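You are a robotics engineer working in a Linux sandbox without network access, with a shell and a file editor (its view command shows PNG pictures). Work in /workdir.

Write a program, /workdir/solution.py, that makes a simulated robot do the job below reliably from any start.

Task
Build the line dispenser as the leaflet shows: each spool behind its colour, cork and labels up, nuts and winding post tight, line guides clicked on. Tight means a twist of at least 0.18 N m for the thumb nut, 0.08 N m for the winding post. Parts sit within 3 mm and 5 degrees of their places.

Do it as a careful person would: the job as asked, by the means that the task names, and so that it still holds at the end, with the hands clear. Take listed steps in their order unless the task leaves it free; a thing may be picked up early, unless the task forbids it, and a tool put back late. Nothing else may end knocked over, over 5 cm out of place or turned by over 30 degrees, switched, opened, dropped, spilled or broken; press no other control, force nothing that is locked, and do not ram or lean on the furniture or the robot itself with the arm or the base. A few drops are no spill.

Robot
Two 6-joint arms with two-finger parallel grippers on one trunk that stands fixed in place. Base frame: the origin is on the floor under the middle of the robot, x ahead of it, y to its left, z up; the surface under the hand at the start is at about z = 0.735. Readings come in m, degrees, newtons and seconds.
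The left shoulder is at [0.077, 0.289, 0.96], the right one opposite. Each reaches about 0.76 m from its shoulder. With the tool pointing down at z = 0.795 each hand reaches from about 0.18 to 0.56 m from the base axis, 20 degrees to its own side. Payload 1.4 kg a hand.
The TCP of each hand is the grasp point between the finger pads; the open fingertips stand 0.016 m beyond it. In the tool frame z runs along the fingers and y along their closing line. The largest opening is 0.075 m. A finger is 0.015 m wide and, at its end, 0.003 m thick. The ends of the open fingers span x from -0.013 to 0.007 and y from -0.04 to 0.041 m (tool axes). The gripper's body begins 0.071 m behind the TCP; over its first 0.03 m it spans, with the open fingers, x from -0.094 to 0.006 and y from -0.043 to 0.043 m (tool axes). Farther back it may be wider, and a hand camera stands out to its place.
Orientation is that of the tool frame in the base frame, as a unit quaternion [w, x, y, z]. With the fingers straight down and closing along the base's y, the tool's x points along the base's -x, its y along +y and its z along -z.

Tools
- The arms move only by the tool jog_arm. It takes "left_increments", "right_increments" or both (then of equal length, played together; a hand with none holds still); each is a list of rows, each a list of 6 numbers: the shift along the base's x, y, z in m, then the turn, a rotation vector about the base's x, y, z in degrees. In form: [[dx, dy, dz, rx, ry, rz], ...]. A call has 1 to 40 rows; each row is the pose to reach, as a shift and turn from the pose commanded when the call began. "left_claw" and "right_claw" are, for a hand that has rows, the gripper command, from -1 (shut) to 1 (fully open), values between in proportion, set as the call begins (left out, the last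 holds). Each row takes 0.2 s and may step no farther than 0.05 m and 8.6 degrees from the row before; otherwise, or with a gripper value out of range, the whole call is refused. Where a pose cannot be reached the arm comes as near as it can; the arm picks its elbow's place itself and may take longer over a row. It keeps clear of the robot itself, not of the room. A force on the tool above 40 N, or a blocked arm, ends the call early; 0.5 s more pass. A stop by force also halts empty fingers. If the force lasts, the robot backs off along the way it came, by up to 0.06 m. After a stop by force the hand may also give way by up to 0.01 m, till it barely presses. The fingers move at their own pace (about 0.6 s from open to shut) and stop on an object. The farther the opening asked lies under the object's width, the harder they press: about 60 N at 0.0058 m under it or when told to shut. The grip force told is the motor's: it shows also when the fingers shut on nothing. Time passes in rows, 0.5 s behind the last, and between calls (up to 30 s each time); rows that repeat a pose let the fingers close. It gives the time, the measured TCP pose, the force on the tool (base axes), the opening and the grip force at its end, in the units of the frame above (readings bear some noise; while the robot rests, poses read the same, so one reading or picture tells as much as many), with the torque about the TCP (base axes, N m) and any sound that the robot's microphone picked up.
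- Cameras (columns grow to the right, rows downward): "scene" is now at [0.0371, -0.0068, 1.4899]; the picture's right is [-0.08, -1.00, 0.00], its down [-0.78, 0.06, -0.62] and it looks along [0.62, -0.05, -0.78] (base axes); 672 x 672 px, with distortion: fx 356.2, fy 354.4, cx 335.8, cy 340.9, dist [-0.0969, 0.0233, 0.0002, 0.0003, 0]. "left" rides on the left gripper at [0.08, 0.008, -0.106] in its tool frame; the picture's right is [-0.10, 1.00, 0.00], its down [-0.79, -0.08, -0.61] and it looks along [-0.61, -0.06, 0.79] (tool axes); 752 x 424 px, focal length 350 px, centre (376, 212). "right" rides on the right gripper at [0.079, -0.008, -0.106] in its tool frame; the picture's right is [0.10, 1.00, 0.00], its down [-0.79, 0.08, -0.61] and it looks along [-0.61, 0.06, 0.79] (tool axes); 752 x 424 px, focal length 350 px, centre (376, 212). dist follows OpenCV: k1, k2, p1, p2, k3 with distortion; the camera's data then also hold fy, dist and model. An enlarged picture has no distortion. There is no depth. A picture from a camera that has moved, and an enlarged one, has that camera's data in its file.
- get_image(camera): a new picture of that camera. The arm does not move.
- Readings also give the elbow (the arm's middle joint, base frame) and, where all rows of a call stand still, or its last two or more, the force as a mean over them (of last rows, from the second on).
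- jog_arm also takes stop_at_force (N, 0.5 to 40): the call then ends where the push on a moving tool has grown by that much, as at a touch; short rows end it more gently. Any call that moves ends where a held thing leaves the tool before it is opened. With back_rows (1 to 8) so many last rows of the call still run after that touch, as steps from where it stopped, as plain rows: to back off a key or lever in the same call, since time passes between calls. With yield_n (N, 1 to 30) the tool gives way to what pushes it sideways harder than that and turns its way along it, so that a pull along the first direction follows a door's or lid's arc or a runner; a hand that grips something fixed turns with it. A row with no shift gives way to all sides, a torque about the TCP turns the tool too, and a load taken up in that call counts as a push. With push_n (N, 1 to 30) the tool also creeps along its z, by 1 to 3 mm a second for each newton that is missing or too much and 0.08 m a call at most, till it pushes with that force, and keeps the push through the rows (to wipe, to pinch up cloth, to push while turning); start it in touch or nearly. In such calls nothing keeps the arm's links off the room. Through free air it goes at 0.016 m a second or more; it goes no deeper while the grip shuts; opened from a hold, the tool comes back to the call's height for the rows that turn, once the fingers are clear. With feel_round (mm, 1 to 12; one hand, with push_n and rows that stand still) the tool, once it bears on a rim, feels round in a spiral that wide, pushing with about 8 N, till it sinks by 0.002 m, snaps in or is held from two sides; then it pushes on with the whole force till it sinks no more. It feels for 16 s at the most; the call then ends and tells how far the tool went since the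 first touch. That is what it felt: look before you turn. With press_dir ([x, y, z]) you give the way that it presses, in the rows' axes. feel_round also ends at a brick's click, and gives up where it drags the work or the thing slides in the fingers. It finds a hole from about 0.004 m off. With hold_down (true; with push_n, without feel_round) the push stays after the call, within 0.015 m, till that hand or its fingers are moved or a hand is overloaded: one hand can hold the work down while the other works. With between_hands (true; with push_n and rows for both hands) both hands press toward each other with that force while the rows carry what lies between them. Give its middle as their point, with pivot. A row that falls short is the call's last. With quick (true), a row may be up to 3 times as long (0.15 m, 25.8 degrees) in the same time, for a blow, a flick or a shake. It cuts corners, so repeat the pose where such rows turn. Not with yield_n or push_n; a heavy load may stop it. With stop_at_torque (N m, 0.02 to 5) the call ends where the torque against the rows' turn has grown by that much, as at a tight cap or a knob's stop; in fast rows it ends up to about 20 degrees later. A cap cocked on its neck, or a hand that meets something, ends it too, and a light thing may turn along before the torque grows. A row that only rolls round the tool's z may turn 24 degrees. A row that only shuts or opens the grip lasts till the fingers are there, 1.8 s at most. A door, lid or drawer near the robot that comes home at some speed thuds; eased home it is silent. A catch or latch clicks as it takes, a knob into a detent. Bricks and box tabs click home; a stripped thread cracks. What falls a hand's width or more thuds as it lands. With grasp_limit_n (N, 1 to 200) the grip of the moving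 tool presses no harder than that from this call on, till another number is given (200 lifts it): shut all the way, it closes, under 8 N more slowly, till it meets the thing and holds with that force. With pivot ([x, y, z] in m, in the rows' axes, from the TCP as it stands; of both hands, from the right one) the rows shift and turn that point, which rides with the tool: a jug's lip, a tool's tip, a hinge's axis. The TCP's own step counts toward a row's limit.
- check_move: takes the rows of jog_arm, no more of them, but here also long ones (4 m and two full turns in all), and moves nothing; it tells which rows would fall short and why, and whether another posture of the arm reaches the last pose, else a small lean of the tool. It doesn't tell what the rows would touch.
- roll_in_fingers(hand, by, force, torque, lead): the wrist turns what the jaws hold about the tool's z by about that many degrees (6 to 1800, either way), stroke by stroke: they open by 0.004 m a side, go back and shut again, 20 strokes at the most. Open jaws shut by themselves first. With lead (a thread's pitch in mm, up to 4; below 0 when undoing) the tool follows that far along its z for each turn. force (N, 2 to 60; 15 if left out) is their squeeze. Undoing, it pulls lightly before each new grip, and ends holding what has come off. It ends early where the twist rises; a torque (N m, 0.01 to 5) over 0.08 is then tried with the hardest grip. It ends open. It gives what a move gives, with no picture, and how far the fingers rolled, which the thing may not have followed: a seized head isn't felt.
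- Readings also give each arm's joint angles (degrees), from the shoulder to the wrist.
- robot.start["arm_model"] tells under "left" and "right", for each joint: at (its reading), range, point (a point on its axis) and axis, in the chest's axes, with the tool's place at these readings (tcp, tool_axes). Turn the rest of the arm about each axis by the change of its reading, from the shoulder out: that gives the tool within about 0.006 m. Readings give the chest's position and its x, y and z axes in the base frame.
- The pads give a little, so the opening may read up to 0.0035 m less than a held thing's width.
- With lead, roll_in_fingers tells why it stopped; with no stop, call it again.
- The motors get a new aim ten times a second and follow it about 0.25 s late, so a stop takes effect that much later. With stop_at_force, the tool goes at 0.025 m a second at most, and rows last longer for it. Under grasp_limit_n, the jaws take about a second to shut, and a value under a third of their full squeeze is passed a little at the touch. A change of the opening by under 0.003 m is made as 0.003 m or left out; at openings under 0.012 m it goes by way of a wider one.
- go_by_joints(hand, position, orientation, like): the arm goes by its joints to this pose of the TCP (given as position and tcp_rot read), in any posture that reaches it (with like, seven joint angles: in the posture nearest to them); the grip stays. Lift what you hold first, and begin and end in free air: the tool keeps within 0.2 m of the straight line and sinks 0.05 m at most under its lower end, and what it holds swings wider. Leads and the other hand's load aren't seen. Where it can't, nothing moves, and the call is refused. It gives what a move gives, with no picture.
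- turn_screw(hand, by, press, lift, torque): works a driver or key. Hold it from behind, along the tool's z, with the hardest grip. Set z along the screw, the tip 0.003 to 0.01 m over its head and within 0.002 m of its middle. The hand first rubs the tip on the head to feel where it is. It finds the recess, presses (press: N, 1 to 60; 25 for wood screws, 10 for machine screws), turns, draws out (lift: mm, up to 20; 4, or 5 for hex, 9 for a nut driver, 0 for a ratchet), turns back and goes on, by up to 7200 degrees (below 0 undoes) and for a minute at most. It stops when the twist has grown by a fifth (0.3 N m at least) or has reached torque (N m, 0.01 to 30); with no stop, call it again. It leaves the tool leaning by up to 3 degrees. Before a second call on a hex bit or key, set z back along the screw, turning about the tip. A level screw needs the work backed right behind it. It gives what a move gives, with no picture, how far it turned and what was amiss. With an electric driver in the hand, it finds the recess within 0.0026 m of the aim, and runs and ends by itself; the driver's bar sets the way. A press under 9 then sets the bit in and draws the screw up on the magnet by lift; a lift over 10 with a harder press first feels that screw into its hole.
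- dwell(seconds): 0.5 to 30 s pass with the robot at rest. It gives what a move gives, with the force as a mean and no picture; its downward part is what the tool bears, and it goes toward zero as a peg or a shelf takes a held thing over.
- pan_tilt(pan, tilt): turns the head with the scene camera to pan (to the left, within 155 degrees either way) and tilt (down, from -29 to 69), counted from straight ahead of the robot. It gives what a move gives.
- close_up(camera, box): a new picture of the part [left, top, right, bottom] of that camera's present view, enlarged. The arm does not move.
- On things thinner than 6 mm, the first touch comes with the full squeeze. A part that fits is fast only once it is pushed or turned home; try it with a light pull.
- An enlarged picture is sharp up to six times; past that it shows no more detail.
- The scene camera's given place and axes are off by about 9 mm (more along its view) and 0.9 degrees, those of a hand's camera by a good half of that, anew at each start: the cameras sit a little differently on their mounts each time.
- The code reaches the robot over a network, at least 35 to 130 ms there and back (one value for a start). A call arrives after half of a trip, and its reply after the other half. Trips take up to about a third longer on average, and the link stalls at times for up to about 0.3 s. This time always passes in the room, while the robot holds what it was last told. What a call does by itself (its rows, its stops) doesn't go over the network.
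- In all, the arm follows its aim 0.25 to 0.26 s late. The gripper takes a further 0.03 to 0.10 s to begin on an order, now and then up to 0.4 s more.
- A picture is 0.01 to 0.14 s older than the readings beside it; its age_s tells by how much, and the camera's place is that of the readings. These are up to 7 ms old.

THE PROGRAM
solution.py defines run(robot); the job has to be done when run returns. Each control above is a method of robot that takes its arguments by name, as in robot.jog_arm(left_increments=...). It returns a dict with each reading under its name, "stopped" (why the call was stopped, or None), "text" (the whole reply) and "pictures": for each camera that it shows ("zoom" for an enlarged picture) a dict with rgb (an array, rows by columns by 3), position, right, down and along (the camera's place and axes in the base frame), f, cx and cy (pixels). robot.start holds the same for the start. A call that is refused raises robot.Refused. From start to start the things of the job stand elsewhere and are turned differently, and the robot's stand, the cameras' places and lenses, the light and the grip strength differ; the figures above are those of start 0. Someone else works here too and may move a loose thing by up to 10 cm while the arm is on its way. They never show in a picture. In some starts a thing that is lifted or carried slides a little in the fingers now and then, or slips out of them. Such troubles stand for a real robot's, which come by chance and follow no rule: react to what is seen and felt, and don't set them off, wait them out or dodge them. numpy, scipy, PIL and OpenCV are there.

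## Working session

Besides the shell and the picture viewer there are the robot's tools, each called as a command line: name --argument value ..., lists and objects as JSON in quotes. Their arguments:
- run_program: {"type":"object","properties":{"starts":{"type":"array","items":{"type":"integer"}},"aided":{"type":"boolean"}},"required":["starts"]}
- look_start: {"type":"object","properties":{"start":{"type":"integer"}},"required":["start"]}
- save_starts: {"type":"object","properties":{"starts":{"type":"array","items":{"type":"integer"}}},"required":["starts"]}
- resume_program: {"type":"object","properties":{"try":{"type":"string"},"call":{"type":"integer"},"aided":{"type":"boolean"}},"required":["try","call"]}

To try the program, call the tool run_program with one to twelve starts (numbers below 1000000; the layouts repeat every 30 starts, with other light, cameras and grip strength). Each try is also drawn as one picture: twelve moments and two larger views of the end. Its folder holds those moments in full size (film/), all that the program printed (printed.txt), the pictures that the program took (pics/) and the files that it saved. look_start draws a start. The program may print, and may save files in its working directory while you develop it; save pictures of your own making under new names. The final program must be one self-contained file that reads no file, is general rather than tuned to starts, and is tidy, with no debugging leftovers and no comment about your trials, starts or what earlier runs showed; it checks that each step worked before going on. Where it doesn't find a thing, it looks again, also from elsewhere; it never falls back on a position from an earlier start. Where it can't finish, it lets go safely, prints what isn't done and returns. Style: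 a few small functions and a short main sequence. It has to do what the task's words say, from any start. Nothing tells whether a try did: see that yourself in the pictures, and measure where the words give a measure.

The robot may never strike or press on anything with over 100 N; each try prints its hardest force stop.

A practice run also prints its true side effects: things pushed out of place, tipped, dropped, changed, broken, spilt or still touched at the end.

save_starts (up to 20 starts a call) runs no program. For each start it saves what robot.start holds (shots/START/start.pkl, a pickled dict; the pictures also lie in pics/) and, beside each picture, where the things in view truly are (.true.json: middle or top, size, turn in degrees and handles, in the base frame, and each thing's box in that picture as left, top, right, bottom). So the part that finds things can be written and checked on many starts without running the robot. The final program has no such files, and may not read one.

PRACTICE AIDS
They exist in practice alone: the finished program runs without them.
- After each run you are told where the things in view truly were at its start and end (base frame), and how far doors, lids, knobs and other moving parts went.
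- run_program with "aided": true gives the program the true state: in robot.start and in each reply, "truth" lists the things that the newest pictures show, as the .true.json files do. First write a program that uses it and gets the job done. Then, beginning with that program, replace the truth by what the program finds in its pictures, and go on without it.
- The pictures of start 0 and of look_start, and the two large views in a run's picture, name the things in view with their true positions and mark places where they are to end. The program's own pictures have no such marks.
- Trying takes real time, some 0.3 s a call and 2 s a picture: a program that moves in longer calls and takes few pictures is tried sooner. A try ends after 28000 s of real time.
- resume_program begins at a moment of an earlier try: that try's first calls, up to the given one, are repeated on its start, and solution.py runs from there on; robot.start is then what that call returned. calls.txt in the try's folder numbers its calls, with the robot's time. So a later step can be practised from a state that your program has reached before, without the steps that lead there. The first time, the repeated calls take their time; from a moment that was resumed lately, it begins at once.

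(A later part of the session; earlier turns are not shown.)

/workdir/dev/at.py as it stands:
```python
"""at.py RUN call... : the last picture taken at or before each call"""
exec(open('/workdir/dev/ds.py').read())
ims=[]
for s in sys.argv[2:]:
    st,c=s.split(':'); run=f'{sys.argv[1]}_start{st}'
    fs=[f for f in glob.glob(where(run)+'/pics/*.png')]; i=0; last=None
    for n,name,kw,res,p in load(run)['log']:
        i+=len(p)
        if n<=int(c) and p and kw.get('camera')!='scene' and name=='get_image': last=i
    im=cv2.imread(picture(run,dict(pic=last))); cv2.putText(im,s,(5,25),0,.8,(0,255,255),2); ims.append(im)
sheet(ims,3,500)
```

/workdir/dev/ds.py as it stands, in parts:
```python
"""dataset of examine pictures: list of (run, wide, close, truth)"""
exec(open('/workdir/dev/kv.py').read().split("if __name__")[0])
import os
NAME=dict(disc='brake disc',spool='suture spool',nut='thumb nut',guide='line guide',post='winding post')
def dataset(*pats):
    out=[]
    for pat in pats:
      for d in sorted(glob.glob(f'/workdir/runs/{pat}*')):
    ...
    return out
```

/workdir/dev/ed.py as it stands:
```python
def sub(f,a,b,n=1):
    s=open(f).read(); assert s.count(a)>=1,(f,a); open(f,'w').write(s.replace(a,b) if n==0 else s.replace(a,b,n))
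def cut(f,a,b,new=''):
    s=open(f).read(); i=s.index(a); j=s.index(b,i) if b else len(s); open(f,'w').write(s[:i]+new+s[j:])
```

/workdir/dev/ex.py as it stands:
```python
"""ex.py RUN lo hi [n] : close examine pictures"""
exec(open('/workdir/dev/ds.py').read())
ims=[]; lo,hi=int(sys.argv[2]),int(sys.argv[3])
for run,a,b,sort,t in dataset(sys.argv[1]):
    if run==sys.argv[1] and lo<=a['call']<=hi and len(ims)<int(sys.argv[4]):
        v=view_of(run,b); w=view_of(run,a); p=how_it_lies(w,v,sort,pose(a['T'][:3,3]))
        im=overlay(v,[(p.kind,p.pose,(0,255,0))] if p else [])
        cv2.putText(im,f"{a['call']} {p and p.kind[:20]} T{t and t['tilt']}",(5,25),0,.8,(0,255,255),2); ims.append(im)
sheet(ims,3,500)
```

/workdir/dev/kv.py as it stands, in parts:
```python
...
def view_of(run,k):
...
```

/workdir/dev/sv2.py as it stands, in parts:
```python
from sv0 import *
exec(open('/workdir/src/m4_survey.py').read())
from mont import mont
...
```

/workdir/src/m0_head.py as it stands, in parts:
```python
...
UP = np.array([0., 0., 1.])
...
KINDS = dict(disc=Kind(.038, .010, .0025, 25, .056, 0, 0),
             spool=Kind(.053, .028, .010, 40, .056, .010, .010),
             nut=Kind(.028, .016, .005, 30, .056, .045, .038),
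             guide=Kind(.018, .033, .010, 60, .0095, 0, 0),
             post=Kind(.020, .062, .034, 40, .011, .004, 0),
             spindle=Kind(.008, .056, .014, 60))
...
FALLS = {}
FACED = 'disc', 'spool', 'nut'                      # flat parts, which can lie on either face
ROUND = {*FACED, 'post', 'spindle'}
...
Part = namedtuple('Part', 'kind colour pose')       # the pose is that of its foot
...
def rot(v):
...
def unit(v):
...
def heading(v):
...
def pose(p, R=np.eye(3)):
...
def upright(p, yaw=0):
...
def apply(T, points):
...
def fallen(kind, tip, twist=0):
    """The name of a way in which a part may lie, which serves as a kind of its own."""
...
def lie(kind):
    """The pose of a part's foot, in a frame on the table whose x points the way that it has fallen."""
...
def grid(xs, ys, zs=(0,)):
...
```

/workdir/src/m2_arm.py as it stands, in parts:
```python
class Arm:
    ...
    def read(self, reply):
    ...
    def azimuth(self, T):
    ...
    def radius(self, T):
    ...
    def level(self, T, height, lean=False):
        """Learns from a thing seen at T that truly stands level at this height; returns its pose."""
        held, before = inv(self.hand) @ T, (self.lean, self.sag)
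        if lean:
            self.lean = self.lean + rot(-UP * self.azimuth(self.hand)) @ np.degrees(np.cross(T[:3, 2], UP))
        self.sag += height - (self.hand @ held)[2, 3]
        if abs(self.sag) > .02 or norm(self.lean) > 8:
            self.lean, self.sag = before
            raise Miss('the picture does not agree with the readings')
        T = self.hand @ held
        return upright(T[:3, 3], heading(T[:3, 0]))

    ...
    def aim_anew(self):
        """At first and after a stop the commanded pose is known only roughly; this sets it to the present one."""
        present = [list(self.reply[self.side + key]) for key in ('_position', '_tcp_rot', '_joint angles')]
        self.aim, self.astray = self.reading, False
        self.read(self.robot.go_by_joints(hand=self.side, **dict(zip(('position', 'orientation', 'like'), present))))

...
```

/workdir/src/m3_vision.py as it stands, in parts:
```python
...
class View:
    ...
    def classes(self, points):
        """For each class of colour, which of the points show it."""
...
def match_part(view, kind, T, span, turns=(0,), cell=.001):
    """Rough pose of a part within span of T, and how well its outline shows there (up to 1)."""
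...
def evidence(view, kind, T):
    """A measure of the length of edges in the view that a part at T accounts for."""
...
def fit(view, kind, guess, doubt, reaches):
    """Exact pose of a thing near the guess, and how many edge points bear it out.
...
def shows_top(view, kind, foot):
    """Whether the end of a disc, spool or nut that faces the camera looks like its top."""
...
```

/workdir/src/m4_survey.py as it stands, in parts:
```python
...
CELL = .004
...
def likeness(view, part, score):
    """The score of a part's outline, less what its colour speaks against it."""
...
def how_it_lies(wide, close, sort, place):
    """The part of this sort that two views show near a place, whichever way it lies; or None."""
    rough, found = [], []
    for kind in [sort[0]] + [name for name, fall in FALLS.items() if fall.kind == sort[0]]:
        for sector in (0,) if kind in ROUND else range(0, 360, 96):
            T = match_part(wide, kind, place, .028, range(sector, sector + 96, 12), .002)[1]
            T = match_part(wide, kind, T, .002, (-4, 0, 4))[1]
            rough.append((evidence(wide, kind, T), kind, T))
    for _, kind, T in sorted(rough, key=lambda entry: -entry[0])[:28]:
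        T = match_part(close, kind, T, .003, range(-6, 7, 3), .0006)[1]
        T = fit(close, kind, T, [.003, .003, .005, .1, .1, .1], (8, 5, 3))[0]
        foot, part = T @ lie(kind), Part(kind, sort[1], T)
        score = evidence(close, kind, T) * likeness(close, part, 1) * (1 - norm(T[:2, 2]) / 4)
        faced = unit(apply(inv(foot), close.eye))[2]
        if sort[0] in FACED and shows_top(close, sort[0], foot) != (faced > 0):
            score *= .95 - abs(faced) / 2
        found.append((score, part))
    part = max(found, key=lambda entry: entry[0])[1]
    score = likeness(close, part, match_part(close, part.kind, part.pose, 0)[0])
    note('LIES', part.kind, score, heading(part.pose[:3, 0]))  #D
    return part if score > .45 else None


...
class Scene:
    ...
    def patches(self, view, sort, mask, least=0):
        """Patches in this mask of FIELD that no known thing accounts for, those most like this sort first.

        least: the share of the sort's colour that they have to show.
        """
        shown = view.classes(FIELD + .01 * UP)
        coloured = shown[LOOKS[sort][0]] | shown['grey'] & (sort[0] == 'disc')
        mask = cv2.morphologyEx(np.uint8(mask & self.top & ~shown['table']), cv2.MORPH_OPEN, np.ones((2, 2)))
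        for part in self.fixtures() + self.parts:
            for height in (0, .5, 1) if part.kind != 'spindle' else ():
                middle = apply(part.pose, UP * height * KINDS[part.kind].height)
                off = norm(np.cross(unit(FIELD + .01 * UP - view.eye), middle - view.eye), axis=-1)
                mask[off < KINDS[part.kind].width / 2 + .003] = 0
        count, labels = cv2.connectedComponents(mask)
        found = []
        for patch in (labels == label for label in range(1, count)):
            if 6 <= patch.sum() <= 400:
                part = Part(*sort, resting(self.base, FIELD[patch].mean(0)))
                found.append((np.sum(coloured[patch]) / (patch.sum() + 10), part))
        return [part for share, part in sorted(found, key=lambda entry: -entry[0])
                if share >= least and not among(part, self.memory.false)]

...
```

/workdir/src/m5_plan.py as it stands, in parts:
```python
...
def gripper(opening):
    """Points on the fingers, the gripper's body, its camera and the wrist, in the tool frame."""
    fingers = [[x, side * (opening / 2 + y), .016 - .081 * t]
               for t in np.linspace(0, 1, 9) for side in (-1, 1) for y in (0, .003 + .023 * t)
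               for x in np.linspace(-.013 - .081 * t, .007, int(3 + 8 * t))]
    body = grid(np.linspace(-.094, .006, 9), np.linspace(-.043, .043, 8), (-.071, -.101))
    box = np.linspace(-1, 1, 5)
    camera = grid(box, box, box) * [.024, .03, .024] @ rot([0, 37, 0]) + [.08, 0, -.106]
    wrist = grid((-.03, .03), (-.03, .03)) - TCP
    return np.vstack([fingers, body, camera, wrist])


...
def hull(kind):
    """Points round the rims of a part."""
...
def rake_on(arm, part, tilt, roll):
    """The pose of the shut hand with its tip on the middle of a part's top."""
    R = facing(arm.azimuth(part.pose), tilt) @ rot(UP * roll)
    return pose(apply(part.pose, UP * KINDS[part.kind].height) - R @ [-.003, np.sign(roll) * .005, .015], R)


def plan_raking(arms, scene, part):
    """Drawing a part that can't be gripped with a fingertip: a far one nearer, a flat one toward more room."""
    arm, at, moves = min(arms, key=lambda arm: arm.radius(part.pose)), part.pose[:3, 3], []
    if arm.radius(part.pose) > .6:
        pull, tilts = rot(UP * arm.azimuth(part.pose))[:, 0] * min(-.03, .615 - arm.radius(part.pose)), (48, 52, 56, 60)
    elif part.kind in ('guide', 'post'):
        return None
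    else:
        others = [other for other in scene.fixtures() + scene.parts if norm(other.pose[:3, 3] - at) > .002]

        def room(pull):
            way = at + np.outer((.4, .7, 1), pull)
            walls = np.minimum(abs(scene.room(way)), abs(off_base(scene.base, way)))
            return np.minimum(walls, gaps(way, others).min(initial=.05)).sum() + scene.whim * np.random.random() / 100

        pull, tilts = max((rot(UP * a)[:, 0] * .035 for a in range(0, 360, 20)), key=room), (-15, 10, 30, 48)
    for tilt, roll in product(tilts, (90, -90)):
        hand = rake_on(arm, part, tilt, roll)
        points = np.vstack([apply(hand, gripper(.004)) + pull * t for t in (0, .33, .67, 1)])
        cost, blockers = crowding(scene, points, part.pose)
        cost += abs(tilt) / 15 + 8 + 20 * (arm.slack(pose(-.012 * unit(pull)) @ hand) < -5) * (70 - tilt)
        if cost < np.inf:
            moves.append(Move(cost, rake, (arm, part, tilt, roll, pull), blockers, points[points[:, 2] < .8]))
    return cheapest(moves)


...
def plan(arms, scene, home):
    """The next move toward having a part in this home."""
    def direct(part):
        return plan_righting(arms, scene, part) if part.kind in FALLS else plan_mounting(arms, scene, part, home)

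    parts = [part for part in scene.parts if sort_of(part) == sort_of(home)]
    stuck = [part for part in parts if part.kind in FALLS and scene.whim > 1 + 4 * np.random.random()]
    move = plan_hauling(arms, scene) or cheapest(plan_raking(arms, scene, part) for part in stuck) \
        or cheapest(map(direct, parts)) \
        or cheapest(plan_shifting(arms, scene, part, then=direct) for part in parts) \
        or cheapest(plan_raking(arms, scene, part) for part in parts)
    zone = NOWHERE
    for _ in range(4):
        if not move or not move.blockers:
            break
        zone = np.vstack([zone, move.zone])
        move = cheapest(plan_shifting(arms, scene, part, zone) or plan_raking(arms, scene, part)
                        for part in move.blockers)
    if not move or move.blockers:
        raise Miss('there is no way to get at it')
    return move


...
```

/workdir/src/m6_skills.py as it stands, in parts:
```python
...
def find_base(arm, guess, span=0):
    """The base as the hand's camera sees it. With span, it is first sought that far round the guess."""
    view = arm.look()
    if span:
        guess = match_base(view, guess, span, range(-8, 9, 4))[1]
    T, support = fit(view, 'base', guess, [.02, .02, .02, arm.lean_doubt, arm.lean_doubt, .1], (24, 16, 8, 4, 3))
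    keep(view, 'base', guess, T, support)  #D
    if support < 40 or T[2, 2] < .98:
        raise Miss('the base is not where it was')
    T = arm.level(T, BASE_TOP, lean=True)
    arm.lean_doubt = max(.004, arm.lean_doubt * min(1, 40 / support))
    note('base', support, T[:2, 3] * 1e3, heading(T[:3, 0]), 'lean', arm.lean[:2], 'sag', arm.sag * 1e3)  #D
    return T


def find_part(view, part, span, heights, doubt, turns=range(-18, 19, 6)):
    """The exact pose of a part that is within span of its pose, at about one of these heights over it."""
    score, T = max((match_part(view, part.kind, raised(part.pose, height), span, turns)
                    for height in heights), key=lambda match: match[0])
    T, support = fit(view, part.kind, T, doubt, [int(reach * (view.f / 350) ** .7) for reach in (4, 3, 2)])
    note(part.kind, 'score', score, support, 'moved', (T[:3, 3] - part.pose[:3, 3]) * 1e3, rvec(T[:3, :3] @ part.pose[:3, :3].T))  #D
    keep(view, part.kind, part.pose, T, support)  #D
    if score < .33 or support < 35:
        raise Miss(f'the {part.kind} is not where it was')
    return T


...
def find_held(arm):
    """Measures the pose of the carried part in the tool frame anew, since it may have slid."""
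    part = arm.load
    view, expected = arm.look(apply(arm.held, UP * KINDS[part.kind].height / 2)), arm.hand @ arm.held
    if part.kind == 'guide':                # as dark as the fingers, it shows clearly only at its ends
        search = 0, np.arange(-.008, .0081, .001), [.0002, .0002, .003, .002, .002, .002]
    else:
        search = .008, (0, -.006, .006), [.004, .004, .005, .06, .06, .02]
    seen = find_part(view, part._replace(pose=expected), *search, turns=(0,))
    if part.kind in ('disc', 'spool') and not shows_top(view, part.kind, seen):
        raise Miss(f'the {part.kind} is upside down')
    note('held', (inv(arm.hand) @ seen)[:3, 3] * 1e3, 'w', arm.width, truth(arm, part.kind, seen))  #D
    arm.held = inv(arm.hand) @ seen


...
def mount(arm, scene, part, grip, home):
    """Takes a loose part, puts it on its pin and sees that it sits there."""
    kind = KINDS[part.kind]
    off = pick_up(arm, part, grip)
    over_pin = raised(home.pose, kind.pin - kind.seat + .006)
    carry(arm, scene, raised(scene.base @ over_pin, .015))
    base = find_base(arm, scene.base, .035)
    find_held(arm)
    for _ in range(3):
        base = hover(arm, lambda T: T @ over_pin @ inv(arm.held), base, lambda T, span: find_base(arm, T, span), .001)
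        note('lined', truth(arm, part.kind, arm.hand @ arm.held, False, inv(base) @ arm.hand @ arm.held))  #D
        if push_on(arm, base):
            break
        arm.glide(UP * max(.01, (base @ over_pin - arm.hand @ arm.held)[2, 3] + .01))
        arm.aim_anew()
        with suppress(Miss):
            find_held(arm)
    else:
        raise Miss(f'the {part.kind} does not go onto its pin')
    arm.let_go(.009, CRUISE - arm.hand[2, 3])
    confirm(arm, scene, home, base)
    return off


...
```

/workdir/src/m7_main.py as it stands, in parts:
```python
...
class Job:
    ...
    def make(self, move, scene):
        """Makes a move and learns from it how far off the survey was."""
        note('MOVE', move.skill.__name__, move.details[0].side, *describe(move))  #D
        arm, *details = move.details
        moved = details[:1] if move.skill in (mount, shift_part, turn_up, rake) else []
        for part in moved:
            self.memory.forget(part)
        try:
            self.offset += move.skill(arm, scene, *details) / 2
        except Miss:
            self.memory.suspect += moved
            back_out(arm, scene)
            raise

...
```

```bash
cd /workdir; grep -E "MOVE (rake|shift_part right post|turn_up right g|mount right (guide|post))|DROP" runs/038_start7/notes.txt | tail -24 | cut -c1-130; python dev/at.py 038 7:1450 7:1512 7:1560 7:1640 7:1710 7:1734
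```

```text
MOVE mount right guide  [ 488.87 -230.5 ] 60 tilt 0 guide yellow [-12.  -24.1] 180
MOVE rake right guide tipped by 70 degrees  [452.5  -73.05] 83 -15 90 [0.03 0.01 0.  ]
MOVE rake right guide tipped by 90 degrees on its back  [ 384.78 -197.46] 29 10 90 [-0.01 -0.03  0.  ]
MOVE rake right guide tipped by 90 degrees on its back  [ 378.29 -199.19] 30 10 90 [-0.01 -0.03  0.  ]
MOVE rake right guide tipped by 90 degrees on its back  [ 375.68 -202.98] 30 10 90 [-0.01 -0.03  0.  ]
MOVE rake right guide tipped by 90 degrees on its back  [ 373.69 -204.29] 30 10 90 [-0.01 -0.03  0.  ]
MOVE rake right guide tipped by 90 degrees on its back  [ 368.64 -207.21] 31 10 90 [-0.01 -0.03  0.  ]
MOVE rake right guide tipped by 90 degrees on its back  [ 368.12 -208.72] 32 10 90 [-0.01 -0.03  0.  ]
MOVE mount right guide  [ 349.17 -220.29] -57 tilt 0 guide brown [ 68.  -24.1] 0
MOVE mount right post  [ 356. -373.] -14 tilt 0 post  [120.4 -36. ] 85
DROP post [ 383.08 -215.28  770.16]
MISS DROPPED post
MOVE rake right post tipped by 100 degrees  [ 415.21 -177.49] 48 10 90 [-0.02 -0.03  0.  ]
MOVE shift_part right post tipped by 100 degrees  [ 420.51 -186.8 ] 53 tilt 0 to [ 340. -280.]
MOVE shift_part right post tipped by 100 degrees  [ 333.33 -280.87] 84 tilt 0 to [ 300. -380.]
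MOVE rake right post tipped by 100 degrees  [ 332.58 -280.45] 82 10 90 [-0.03 -0.01  0.  ]
MOVE shift_part right post tipped by 100 degrees  [ 333.79 -280.95] 84 tilt 10 to [ 300. -360.]
MOVE shift_part right post tipped by 100 degrees  [ 335.77 -281.38] 84 tilt 0 to [ 300. -360.]
MOVE rake right post tipped by 100 degrees  [ 342.89 -314.25] 87 10 90 [ 0.01 -0.03  0.  ]
MOVE shift_part right post tipped by 100 degrees  [ 333.64 -279.66] 82 tilt 0 to [ 300. -360.]
MOVE shift_part right post tipped by 110 degrees  [ 297.77 -357.66] 72 tilt 10 to [ 320. -440.]
DROP post tipped by 110 degrees [ 285.55 -411.56  768.24]
MISS DROPPED post tipped by 110 degrees
MOVE rake right post tipped by 90 degrees  [ 293.58 -410.85] -171 10 90 [ 0.02 -0.03  0.  ]
```

View /workdir/pics/a.png

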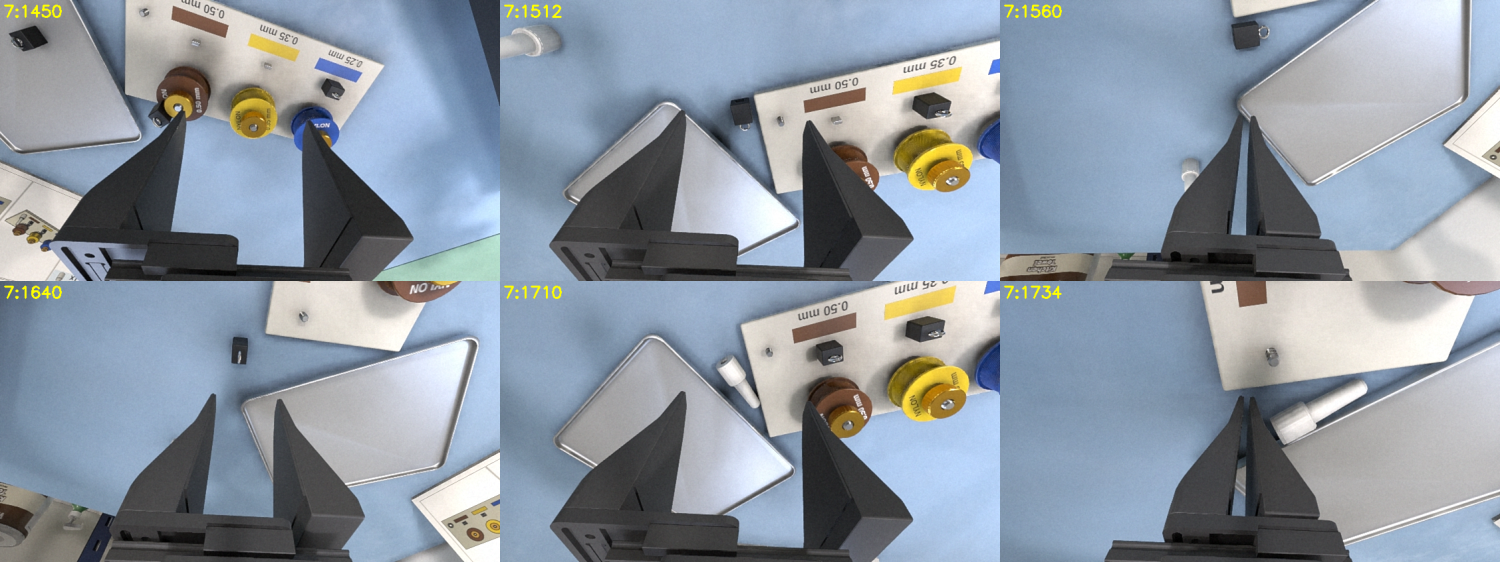

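```bash
cd /workdir/src; python - <<'E'
exec(open('/workdir/dev/ed.py').read())
# aim anew before every move
sub('m7_main.py',"        try:\n            self.offset += move.skill","        try:\n            arm.aim_anew()\n            self.offset += move.skill")
sub('m2_arm.py','''"""At first and after a stop the commanded pose is known only roughly; this sets it to the present one."""''','''"""Makes the present pose the commanded one, which is known only roughly after a stop of either arm."""''')
sub('m2_arm.py',"norm(self.lean) > 8","norm(self.lean) > 10")
sub('m6_skills.py',"if support < 40 or T[2, 2] < .98:","if support < 25 or T[2, 2] < .98:")
sub('m6_skills.py',"turns=range(-18, 19, 6)):","turns=range(-18, 19, 6), least=.33):")
sub('m6_skills.py',"if score < .33 or support < 35:","if score < least or support < 35:")
cut('m6_skills.py',"    if part.kind == 'guide':                # as dark","    if part.kind in ('disc', 'spool')",'''    part = part._replace(pose=expected)
    if part.kind == 'guide':                # as dark as the fingers, it shows clearly only at its ends
        seen = find_part(view, part, 0, np.arange(-.008, .0041, .001), [.0002, .0002, .002, .002, .002, .002], (0,), 0)
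    else:
        seen = find_part(view, part, .008, (0, -.006, .006), [.004, .004, .005, .06, .06, .02], (0,))
''')
sub('m4_survey.py',"""    return part if score > .45 else None
""","""    foot = part.pose @ lie(part.kind)
    if abs(foot[2, 2]) > .975:
        part = Part(fallen(sort[0], 180 * (foot[2, 2] < 0)), sort[1], upright(foot[:3, 3], heading(foot[:3, 0])))
    return part if score > .45 else None
""")
sub('m5_plan.py',"    body = grid(","    heels = grid([-.094], (-opening / 2 - .01, opening / 2 + .01), [-.042])\n    body = grid(")
sub('m5_plan.py',"np.vstack([fingers, body, camera, wrist])","np.vstack([fingers, heels, body, camera, wrist])")
sub('m5_plan.py',"scene.whim > 1 + 4 * np.random.random()","scene.whim > 1 + 8 * np.random.random()")
sub('m5_plan.py',"    for tilt, roll in product(tilts, (90, -90)):","    for tilt, roll in product(tilts, rolls):")
sub('m5_plan.py',"        pull, tilts = rot(UP * arm.azimuth(part.pose))[:, 0] * min(-.03, .615 - arm.radius(part.pose)), (48, 52, 56, 60)","        pull = rot(UP * arm.azimuth(part.pose))[:, 0] * min(-.03, .615 - arm.radius(part.pose))\n        tilts, rolls = (48, 52, 56, 60), (90, -90)")
sub('m5_plan.py',"        pull, tilts = max((rot(UP * a)[:, 0] * .035 for a in range(0, 360, 20)), key=room), (-15, 10, 30, 48)","        pull = max((rot(UP * a)[:, 0] * .035 for a in range(0, 360, 20)), key=room)\n        tilts, rolls = (-15, 10, 30, 48), range(-100, 101, 25)")
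sub('m5_plan.py',"[-.003, np.sign(roll) * .005, .015]","[-.003, .005 * np.sin(np.radians(roll)), .015]")
E
python mk.py dev; cd ../dev; cat pla.sh; cat pf.py | head -40; OMP_NUM_THREADS=2 python ex.py 038_start12 130 230 6
```

```text
1811 lines
(LEAN=$1 python pl.py $(seq 0 14) > /tmp/p1.txt &  LEAN=$1 python pl.py $(seq 15 29) > /tmp/p2.txt; wait); cat /tmp/p1.txt /tmp/p2.txt | grep "MISS\|LOOP" | sed -E 's/ [lr][DSNGP](0|5)\b//g' | cut -c1-330; cat /tmp/p1.txt /tmp/p2.txt | sed -E 's/ .*\|//' | tr '\n' ';'
"""pf.py seed n: planning for fallen parts"""
exec(open('/workdir/dev/pl.py').read().split("def sim(")[0])
rng=np.random.default_rng(int(sys.argv[1]))
states=[('nut',40,0),('nut',90,0),('nut',180,0),('disc',180,0),('disc',90,0),('disc',30,0),('spool',180,0),('spool',90,0),('guide',90,0),('guide',90,90),('post',100,0)]
for n in range(int(sys.argv[2])):
    s=rng.integers(30); S=layout(s); parked(S); k,tip,tw=states[n%len(states)]
    H=homes(); i=[h.kind for h in H].index(k)+(rng.integers(3) if k!='post' else 0); home=H[i]
    S.base=upright([rng.uniform(.36,.4),rng.uniform(-.1,.1),BASE_TOP],rng.choice([-90,90])+rng.uniform(-35,35))
    if awkwardness(S.base,.012)[0].max()>.02: S.base=upright([.37,0,BASE_TOP],90)
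    S.mounted+=H[:i]; S.parts=[p for p in S.parts if p.kind in [h.kind for h in H[i+1:]] and p.kind!=k and off_base(S.base,p.pose[:3,3])>.04]
    while True:
        at=np.r_[rng.uniform(.3,.55),rng.uniform(-.35,.35),TABLE]; T=resting(S.base,at,rng.uniform(0,360))
        if gaps(T[None,:3,3],S.parts+S.fixtures()).min()>KINDS[k].width/2+.003 and abs(off_base(S.base,at))>KINDS[k].width/2*.8 and abs(S.room(at))>=0: break
    p=Part(fallen(k,tip,tw),sort_of(home)[1],T); S.parts.append(p); out=[]; tm=0
    for step in range(7):
        t0=time.time()
        try: m=plan(arms,S,home)
        except Miss as e: out.append('MISS'); break
        tm=max(tm,time.time()-t0); a,p=m.details[:2]; rest=[q for q in S.parts if norm(q.pose[:2,3]-p.pose[:2,3])>.002]
        if m.skill=='mount': out.append('M'); break
        if m.skill=='haul': out.append('haul'); break
        if m.skill=='shift': S.parts=rest+[p._replace(pose=m.details[3])]; out.append('>'+p.kind[0])
        if m.skill=='rake': S.parts=rest+[p._replace(pose=resting(S.base,p.pose[:3,3]+m.details[4],heading(p.pose[:3,0])))]; out.append(f'rake{m.details[2]}')
        if m.skill=='turn':
            foot=m.details[3]@lie(p.kind); t=np.degrees(np.arccos(min(1,foot[2,2]))); g=m.details[2]; e=m.details[3]@g
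            out.append(f'U({np.degrees(np.arccos(-g[2,2])):.0f},{np.degrees(np.arccos(-e[2,2])):.0f}→{t:.0f})')
            S.parts=rest+[Part(fallen(k,90 if t>50 else 0),p.colour,resting(S.base,m.details[3][:3,3],heading(foot[:3,2])))]
    print(k,tip,T[:3,3]*100,int(heading(T[:3,0])),'tray' if S.room(at)<0 else '',' '.join(out),f't={tm:.0f}',flush=True)
```

View /workdir/pics/a.png

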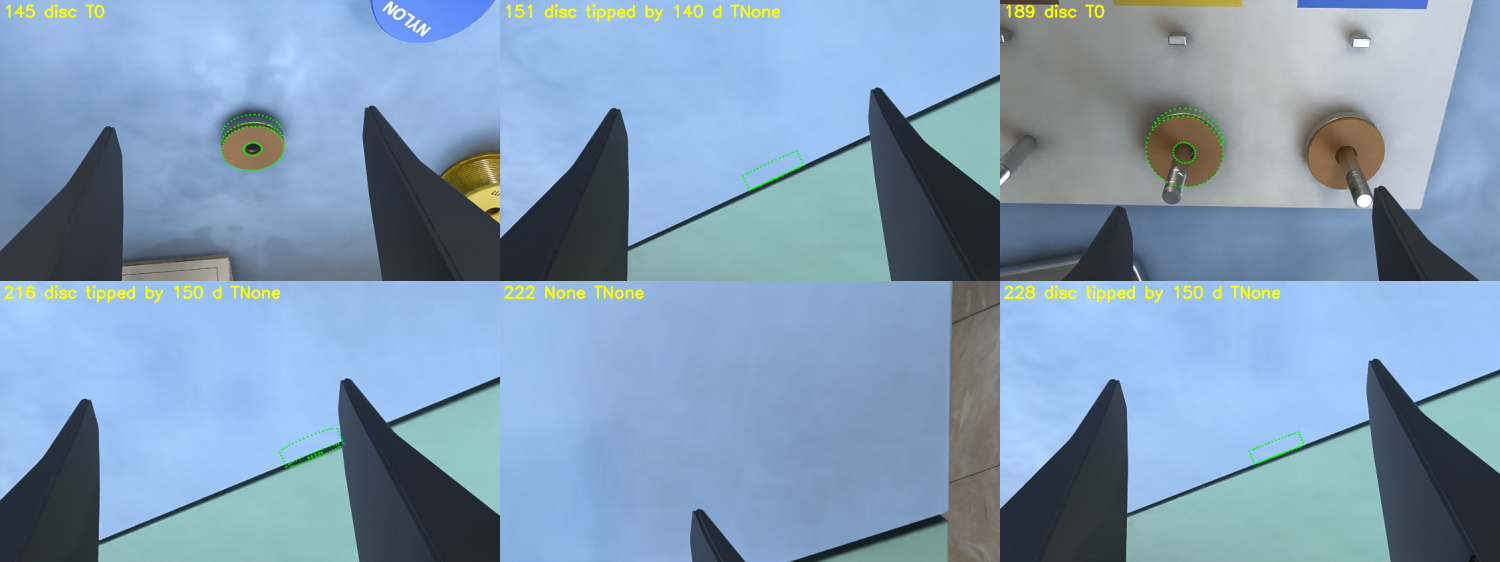

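```bash
cd /workdir/src; python - <<'E'
exec(open('/workdir/dev/ed.py').read())
sub('m4_survey.py',"        mask = cv2.morphologyEx(np.uint8(mask & self.top & ~shown['table']), cv2.MORPH_OPEN, np.ones((2, 2)))",
"        mask = mask & ~shown['table'] & (distance_transform_edt(self.top) * CELL > .015)\n        mask = cv2.morphologyEx(np.uint8(mask), cv2.MORPH_OPEN, np.ones((2, 2)))")
E
cd ../dev; export OMP_NUM_THREADS=1; time sh pla.sh 0
```

```text
0 0 n=25 t=15.6;1 0 n=19 t=2.9;2 0 n=23 t=1.0;3 4 n=17 t=1.4;4 0 n=19 t=7.9;5 4 n=23 t=1.5;6 1 n=18 t=9.7;7 7 n=22 t=3.9;8 0 n=24 t=2.3;9 0 n=17 t=1.3;10 0 n=20 t=20.8;11 0 n=21 t=1.9;12 0 n=21 t=2.3;13 2 n=22 t=2.4;14 0 n=23 t=16.3;15 0 n=21 t=6.2;16 0 n=29 t=16.5;17 0 n=20 t=3.6;18 0 n=22 t=1.3;19 0 n=19 t=1.4;20 0 n=32 t=7.9;21 0 n=19 t=1.3;22 0 n=21 t=3.8;23 0 n=24 t=2.6;24 0 n=18 t=1.0;25 0 n=20 t=1.4;26 0 n=21 t=1.4;27 0 n=19 t=1.6;28 0 n=20 t=6.3;29 0 n=25 t=2.2;
real	3m40.699s
user	6m42.427s
sys	0m4.746s
```

```bash
cd /workdir/src; python mk.py dev; cd ../dev; cat > cache.py <<'E'
"""cache.py RUN... : candidates of how_it_lies for each examine"""
exec(open('/workdir/dev/ds.py').read())
out=[]
for run,a,b,sort,t in dataset(*sys.argv[2:]):
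    close=view_of(run,b); wide=view_of(run,a); place=pose(a['T'][:3,3]); rough=[]; found=[]
    for kind in [sort[0]] + [name for name, fall in FALLS.items() if fall.kind == sort[0]]:
        for sector in (0,) if kind in ROUND else range(0, 360, 96):
            T = match_part(wide, kind, place, .028, range(sector, sector + 96, 12), .002)[1]
            T = match_part(wide, kind, T, .002, (-4, 0, 4))[1]
            rough.append((evidence(wide, kind, T), kind, T))
    for _, kind, T in sorted(rough, key=lambda entry: -entry[0])[:28]:
        T = match_part(close, kind, T, .003, range(-6, 7, 3), .0006)[1]
        T = fit(close, kind, T, [.003, .003, .005, .1, .1, .1], (8, 5, 3))[0]
        foot, part = T @ lie(kind), Part(kind, sort[1], T)
        found.append(dict(kind=kind,T=T,ev=evidence(close,kind,T),like=likeness(close,part,1),score=match_part(close,kind,T,0)[0],top=sort[0] in FACED and shows_top(close,sort[0],foot),faced=unit(apply(inv(foot), close.eye))[2],
            table=close.classes(apply(foot,(hull(sort[0])-UP*KINDS[sort[0]].height/2)*.7+UP*KINDS[sort[0]].height/2))['table'].mean()))
    out.append((run,a['call'],sort,t,place,found)); pickle.dump(out,open(sys.argv[1],'wb'))
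E
OMP_NUM_THREADS=1 nohup python cache.py /workdir/dev/c038.pkl 038 > /tmp/cache.log 2>&1 &
sleep 2
```

```text
1812 lines
```

run_program --starts '[300,302,303,304,305,306,309,310,311,313,315,316]' --aided true

```text
start 300: the program ran to its end; ended at 2052 s after 1056 calls; force stops 1, the hardest at 40 N; side effects: none; picture: runs/039_start300/film.png
truly, at the start (base frame, m): dispenser base middle [0.594, 0.046, 0.769], turned -77.0 degrees; brake disc middle [0.441, 0.266, 0.74], turned 13.0 degrees; suture spool middle [0.656, 0.267, 0.749], turned -114.0 degrees; brake disc middle [0.447, -0.003, 0.74], turned -73.0 degrees; suture spool middle [0.602, 0.354, 0.749], turned -99.0 degrees; brake disc middle [0.571, 0.278, 0.74], turned 177.0 degrees; suture spool middle [0.49, 0.338, 0.749], turned -89.0 degrees; thumb nut middle [0.626, -0.243, 0.747], turned -24.0 degrees; line guide middle [0.544, -0.207, 0.755], turned -106.0 degrees; thumb nut middle [0.597, -0.307, 0.747], turned -24.0 degrees; line guide middle [0.523, -0.254, 0.755], turned -126.0 degrees; thumb nut middle [0.569, -0.371, 0.747], turned -24.0 degrees; line guide middle [0.501, -0.301, 0.755], turned -109.0 degrees; winding post middle [0.485, -0.35, 0.77], turned -24.0 degrees; fittings tray middle [0.55, -0.291, 0.74], turned -114.0 degrees
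truly, at the end (base frame, m): dispenser base middle [0.367, -0.011, 0.769], turned -63.0 degrees; suture spool middle [0.35, 0.084, 0.771], turned -159.0 degrees; suture spool middle [0.386, 0.013, 0.771], turned -170.0 degrees; brake disc middle [0.423, -0.058, 0.752], turned 128.0 degrees; suture spool middle [0.423, -0.058, 0.771], turned -146.0 degrees; thumb nut middle [0.423, -0.058, 0.793], turned -16.0 degrees; line guide middle [0.304, 0.06, 0.763], turned -62.0 degrees; thumb nut middle [0.387, 0.013, 0.793], turned 4.0 degrees; line guide middle [0.34, -0.011, 0.763], turned -62.0 degrees; thumb nut middle [0.35, 0.084, 0.793], turned 42.0 degrees; line guide middle [0.377, -0.082, 0.763], turned 117.0 degrees; winding post middle [0.391, -0.134, 0.778], turned 19.0 degrees
The line dispenser is built.

start 302: the program ran to its end; ended at 1835 s after 895 calls; force stops 1, the hardest at 40 N; side effects: none; picture: runs/039_start302/film.png
truly, at the start (base frame, m): dispenser base middle [0.465, 0.144, 0.769], turned -178.0 degrees; brake disc middle [0.554, 0.426, 0.74], turned -81.0 degrees; brake disc middle [0.686, 0.123, 0.74], turned 43.0 degrees; brake disc middle [0.409, 0.259, 0.74], turned 73.0 degrees; suture spool middle [0.473, 0.36, 0.749], turned -48.0 degrees; thumb nut middle [0.61, -0.069, 0.747], turned -25.0 degrees; line guide middle [0.529, -0.032, 0.755], turned -107.0 degrees; thumb nut middle [0.581, -0.133, 0.747], turned -25.0 degrees; line guide middle [0.507, -0.079, 0.755], turned -127.0 degrees; thumb nut middle [0.552, -0.197, 0.747], turned -25.0 degrees; line guide middle [0.485, -0.127, 0.755], turned -110.0 degrees; winding post middle [0.469, -0.175, 0.77], turned -25.0 degrees
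truly, at the end (base frame, m): dispenser base middle [0.351, 0.129, 0.769], turned 102.0 degrees; suture spool middle [0.342, 0.033, 0.771], turned 97.0 degrees; suture spool middle [0.325, 0.112, 0.771], turned -119.0 degrees; suture spool middle [0.309, 0.191, 0.771], turned -57.0 degrees; thumb nut middle [0.607, -0.07, 0.747], turned -21.0 degrees; line guide middle [0.529, -0.032, 0.755], turned -107.0 degrees; thumb nut middle [0.326, 0.112, 0.793], turned -46.0 degrees; line guide middle [0.507, -0.079, 0.755], turned -127.0 degrees; thumb nut middle [0.342, 0.034, 0.793], turned 49.0 degrees; line guide middle [0.485, -0.127, 0.755], turned -110.0 degrees; winding post middle [0.469, -0.175, 0.77], turned -25.0 degrees; tissue box middle [0.257, -0.835, 0.886], turned 176.0 degrees
Stopped: there is no way to get at it. Not done: brown nut, blue guide, yellow guide, brown guide, post

start 303: the program ran to its end; ended at 2150 s after 1050 calls; force stops 0; side effects: none; picture: runs/039_start303/film.png
truly, at the start (base frame, m): dispenser base middle [0.46, 0.026, 0.769], turned -114.0 degrees; brake disc middle [0.252, 0.252, 0.74], turned 2.0 degrees; suture spool middle [0.538, 0.291, 0.749], turned -95.0 degrees; brake disc middle [0.66, 0.205, 0.74], turned -21.0 degrees; suture spool middle [0.619, 0.28, 0.749], turned -95.0 degrees; brake disc middle [0.618, 0.067, 0.74], turned 47.0 degrees; suture spool middle [0.447, 0.253, 0.749], turned -56.0 degrees; thumb nut middle [0.492, -0.294, 0.747], turned 11.0 degrees; line guide middle [0.404, -0.311, 0.755], turned -71.0 degrees; thumb nut middle [0.506, -0.363, 0.747], turned 11.0 degrees; line guide middle [0.414, -0.362, 0.755], turned -91.0 degrees; thumb nut middle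 [0.519, -0.432, 0.747], turned 11.0 degrees; line guide middle [0.424, -0.413, 0.755], turned -74.0 degrees; winding post middle [0.438, -0.462, 0.77], turned 11.0 degrees; fittings tray middle [0.457, -0.377, 0.74], turned -79.0 degrees
truly, at the end (base frame, m): dispenser base middle [0.342, -0.005, 0.769], turned -67.0 degrees; suture spool middle [0.331, 0.091, 0.771], turned -96.0 degrees; suture spool middle [0.363, 0.017, 0.771], turned -117.0 degrees; brake disc middle [0.363, 0.018, 0.752], turned 16.0 degrees; suture spool middle [0.394, -0.056, 0.771], turned -159.0 degrees; thumb nut middle [0.331, 0.091, 0.793], turned -21.0 degrees; line guide middle [0.284, 0.07, 0.763], turned -67.0 degrees; thumb nut middle [0.363, 0.018, 0.793], turned 49.0 degrees; line guide middle [0.315, -0.003, 0.763], turned -66.0 degrees; thumb nut middle [0.395, -0.056, 0.793], turned -18.0 degrees; line guide middle [0.347, -0.076, 0.763], turned 114.0 degrees; winding post middle [0.357, -0.129, 0.778], turned 65.0 degrees; fittings tray middle [0.457, -0.377, 0.74], turned -79.0 degrees
The line dispenser is built.

start 304: the simulator could not run this start; take another

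start 305: the program ran to its end; ended at 3048 s after 1426 calls; force stops 0; side effects: none; picture: runs/039_start305/film.png
truly, at the start (base frame, m): dispenser base middle [0.496, 0.098, 0.769], turned -8.0 degrees; brake disc middle [0.685, 0.177, 0.74], turned 51.0 degrees; suture spool middle [0.593, 0.314, 0.749], turned -95.0 degrees; brake disc middle [0.715, 0.035, 0.74], turned -137.0 degrees; suture spool middle [0.783, 0.314, 0.749], turned -57.0 degrees; brake disc middle [0.512, -0.09, 0.74], turned 43.0 degrees; suture spool middle [0.453, 0.234, 0.749], turned -75.0 degrees; thumb nut middle [0.575, -0.242, 0.747], turned 28.0 degrees; line guide middle [0.495, -0.285, 0.755], turned -54.0 degrees; thumb nut middle [0.608, -0.304, 0.747], turned 28.0 degrees; line guide middle [0.52, -0.331, 0.755], turned -74.0 degrees; thumb nut middle [0.641, -0.366, 0.747], turned 28.0 degrees; line guide middle [0.545, -0.376, 0.755], turned -57.0 degrees; winding post middle [0.573, -0.419, 0.77], turned 28.0 degrees; fittings tray middle [0.566, -0.332, 0.74], turned -62.0 degrees
truly, at the end (base frame, m): dispenser base middle [0.368, -0.012, 0.769], turned -71.0 degrees; brake disc middle [0.39, 0.009, 0.752], turned 55.0 degrees; suture spool middle [0.364, 0.084, 0.771], turned -163.0 degrees; suture spool middle [0.39, 0.009, 0.771], turned -98.0 degrees; suture spool middle [0.417, -0.067, 0.771], turned 152.0 degrees; thumb nut middle [0.364, 0.084, 0.793], turned 85.0 degrees; line guide middle [0.315, 0.067, 0.763], turned 110.0 degrees; thumb nut middle [0.39, 0.009, 0.793], turned 47.0 degrees; line guide middle [0.341, -0.009, 0.763], turned -70.0 degrees; thumb nut middle [0.417, -0.067, 0.793], turned 34.0 degrees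; line guide middle [0.368, -0.084, 0.763], turned 110.0 degrees; winding post middle [0.374, -0.137, 0.778], turned 72.0 degrees
The line dispenser is built.

start 306: the simulator could not run this start; take another

start 309: the program ran to its end; ended at 3712 s after 1626 calls; force stops 1, the hardest at 40 N; side effects: none; picture: runs/039_start309/film.png
truly, at the start (base frame, m): dispenser base middle [0.497, 0.045, 0.769], turned -88.0 degrees; brake disc middle [0.627, -0.074, 0.74], turned -98.0 degrees; brake disc middle [0.547, 0.414, 0.74], turned 177.0 degrees; suture spool middle [0.583, 0.241, 0.749], turned -64.0 degrees; brake disc middle [0.665, 0.056, 0.74], turned -173.0 degrees; suture spool middle [0.41, 0.252, 0.749], turned -52.0 degrees; thumb nut middle [0.496, -0.213, 0.747], turned 3.0 degrees; line guide middle [0.406, -0.217, 0.755], turned -79.0 degrees; thumb nut middle [0.499, -0.283, 0.747], turned 3.0 degrees; line guide middle [0.408, -0.269, 0.755], turned -99.0 degrees; thumb nut middle [0.502, -0.353, 0.747], turned 3.0 degrees; line guide middle [0.411, -0.321, 0.755], turned -82.0 degrees; winding post middle [0.418, -0.372, 0.77], turned 3.0 degrees; fittings tray middle [0.449, -0.29, 0.74], turned -87.0 degrees
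truly, at the end (base frame, m): dispenser base middle [0.355, -0.004, 0.769], turned -75.0 degrees; suture spool middle [0.358, 0.092, 0.771], turned -167.0 degrees; suture spool middle [0.379, 0.015, 0.771], turned 134.0 degrees; suture spool middle [0.399, -0.062, 0.771], turned 177.0 degrees; thumb nut middle [0.379, 0.015, 0.793], turned 19.0 degrees; line guide middle [0.308, 0.078, 0.763], turned -75.0 degrees; thumb nut middle [0.358, 0.092, 0.793], turned 126.0 degrees; line guide middle [0.328, 0.001, 0.763], turned -75.0 degrees; thumb nut middle [0.399, -0.063, 0.793], turned 27.0 degrees; line guide middle [0.349, -0.076, 0.763], turned -75.0 degrees; winding post middle [0.351, -0.129, 0.778], turned -180.0 degrees; fittings tray middle [0.449, -0.29, 0.74], turned -87.0 degrees
The line dispenser is built.

start 310: the program ran to its end; ended at 1969 s after 1014 calls; force stops 0; side effects: none; picture: runs/039_start310/film.png
truly, at the start (base frame, m): dispenser base middle [0.502, 0.041, 0.769], turned -91.0 degrees; brake disc middle [0.677, 0.084, 0.74], turned 143.0 degrees; suture spool middle [0.538, 0.314, 0.749], turned -120.0 degrees; brake disc middle [0.383, -0.097, 0.74], turned 151.0 degrees; suture spool middle [0.763, 0.255, 0.749], turned -74.0 degrees; brake disc middle [0.584, 0.43, 0.74], turned 167.0 degrees; suture spool middle [0.372, 0.337, 0.749], turned -54.0 degrees; thumb nut middle [0.629, -0.258, 0.747], turned -24.0 degrees; line guide middle [0.547, -0.221, 0.755], turned -106.0 degrees; thumb nut middle [0.601, -0.322, 0.747], turned -24.0 degrees; line guide middle [0.526, -0.269, 0.755], turned -126.0 degrees; thumb nut middle [0.572, -0.386, 0.747], turned -24.0 degrees; line guide middle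 [0.505, -0.316, 0.755], turned -109.0 degrees; winding post middle [0.489, -0.365, 0.77], turned -24.0 degrees; fittings tray middle [0.553, -0.306, 0.74], turned -114.0 degrees
truly, at the end (base frame, m): dispenser base middle [0.344, -0.02, 0.769], turned -87.0 degrees; brake disc middle [0.376, -0.086, 0.752], turned -161.0 degrees; suture spool middle [0.367, 0.073, 0.771], turned -157.0 degrees; suture spool middle [0.371, -0.006, 0.771], turned -127.0 degrees; suture spool middle [0.376, -0.086, 0.771], turned 158.0 degrees; thumb nut middle [0.376, -0.087, 0.793], turned -10.0 degrees; line guide middle [0.314, 0.07, 0.763], turned -87.0 degrees; thumb nut middle [0.371, -0.007, 0.793], turned 27.0 degrees; line guide middle [0.319, -0.01, 0.763], turned -87.0 degrees; thumb nut middle [0.366, 0.073, 0.793], turned -64.0 degrees; line guide middle [0.324, -0.09, 0.763], turned -87.0 degrees; winding post middle [0.315, -0.142, 0.778], turned 25.0 degrees
The line dispenser is built.

start 311: the program ran to its end; ended at 3209 s after 1535 calls; force stops 0; side effects: none; picture: runs/039_start311/film.png
truly, at the start (base frame, m): dispenser base middle [0.587, 0.024, 0.769], turned -110.0 degrees; brake disc middle [0.373, -0.081, 0.74], turned -170.0 degrees; suture spool middle [0.593, 0.235, 0.749], turned -124.0 degrees; brake disc middle [0.438, 0.064, 0.74], turned 86.0 degrees; suture spool middle [0.659, 0.323, 0.749], turned -113.0 degrees; brake disc middle [0.763, 0.232, 0.74], turned -110.0 degrees; suture spool middle [0.484, 0.287, 0.749], turned -24.0 degrees; thumb nut middle [0.555, -0.297, 0.747], turned 4.0 degrees; line guide middle [0.466, -0.304, 0.755], turned -78.0 degrees; thumb nut middle [0.56, -0.367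, 0.747], turned 4.0 degrees; line guide middle [0.469, -0.356, 0.755], turned -98.0 degrees; thumb nut middle [0.565, -0.437, 0.747], turned 4.0 degrees; line guide middle [0.473, -0.408, 0.755], turned -81.0 degrees; winding post middle [0.482, -0.458, 0.77], turned 4.0 degrees; fittings tray middle [0.511, -0.376, 0.74], turned -86.0 degrees
truly, at the end (base frame, m): dispenser base middle [0.351, -0.022, 0.769], turned -82.0 degrees; suture spool middle [0.366, 0.073, 0.771], turned -128.0 degrees; suture spool middle [0.377, -0.007, 0.771], turned -138.0 degrees; suture spool middle [0.388, -0.086, 0.771], turned -158.0 degrees; thumb nut middle [0.366, 0.073, 0.793], turned 29.0 degrees; line guide middle [0.315, 0.066, 0.763], turned -82.0 degrees; thumb nut middle [0.377, -0.007, 0.793], turned -33.0 degrees; line guide middle [0.326, -0.013, 0.763], turned -82.0 degrees; thumb nut middle [0.388, -0.086, 0.793], turned -59.0 degrees; line guide middle [0.336, -0.093, 0.763], turned -82.0 degrees; winding post middle [0.331, -0.146, 0.778], turned 56.0 degrees; fittings tray middle [0.511, -0.376, 0.74], turned -86.0 degrees
The line dispenser is built.

start 313: the simulator could not run this start; take another

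start 315: the simulator could not run this start; take another

start 316: the program ran to its end; ended at 3634 s after 1592 calls; force stops 0; side effects: none; picture: runs/039_start316/film.png
truly, at the start (base frame, m): dispenser base middle [0.615, 0.057, 0.769], turned -66.0 degrees; brake disc middle [0.675, 0.477, 0.74], turned 145.0 degrees; suture spool middle [0.588, 0.312, 0.749], turned -136.0 degrees; brake disc middle [0.455, 0.302, 0.74], turned -121.0 degrees; suture spool middle [0.624, 0.407, 0.749], turned -90.0 degrees; brake disc middle [0.443, 0.05, 0.74], turned 145.0 degrees; suture spool middle [0.529, 0.419, 0.749], turned -64.0 degrees; thumb nut middle [0.581, -0.224, 0.747], turned 3.0 degrees; line guide middle [0.491, -0.228, 0.755], turned -79.0 degrees; thumb nut middle [0.584, -0.293, 0.747], turned 3.0 degrees; line guide middle [0.494, -0.28, 0.755], turned -99.0 degrees; thumb nut middle [0.588, -0.363, 0.747], turned 3.0 degrees; line guide middle [0.496, -0.332, 0.755], turned -82.0 degrees; winding post middle [0.504, -0.383, 0.77], turned 3.0 degrees; fittings tray middle [0.535, -0.301, 0.74], turned -87.0 degrees
truly, at the end (base frame, m): dispenser base middle [0.387, 0.281, 0.769], turned -48.0 degrees; suture spool middle [0.345, 0.368, 0.771], turned -126.0 degrees; suture spool middle [0.399, 0.308, 0.771], turned -141.0 degrees; suture spool middle [0.453, 0.25, 0.771], turned 3.0 degrees; thumb nut middle [0.399, 0.308, 0.793], turned 60.0 degrees; line guide middle [0.307, 0.333, 0.763], turned 132.0 degrees; thumb nut middle [0.346, 0.368, 0.793], turned 78.0 degrees; line guide middle [0.361, 0.273, 0.763], turned 132.0 degrees; thumb nut middle [0.453, 0.249, 0.793], turned 87.0 degrees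; line guide middle [0.415, 0.214, 0.763], turned -48.0 degrees; winding post middle [0.344, -0.14, 0.766], turned -23.0 degrees
Stopped: no post is to be seen. Not done: post
```

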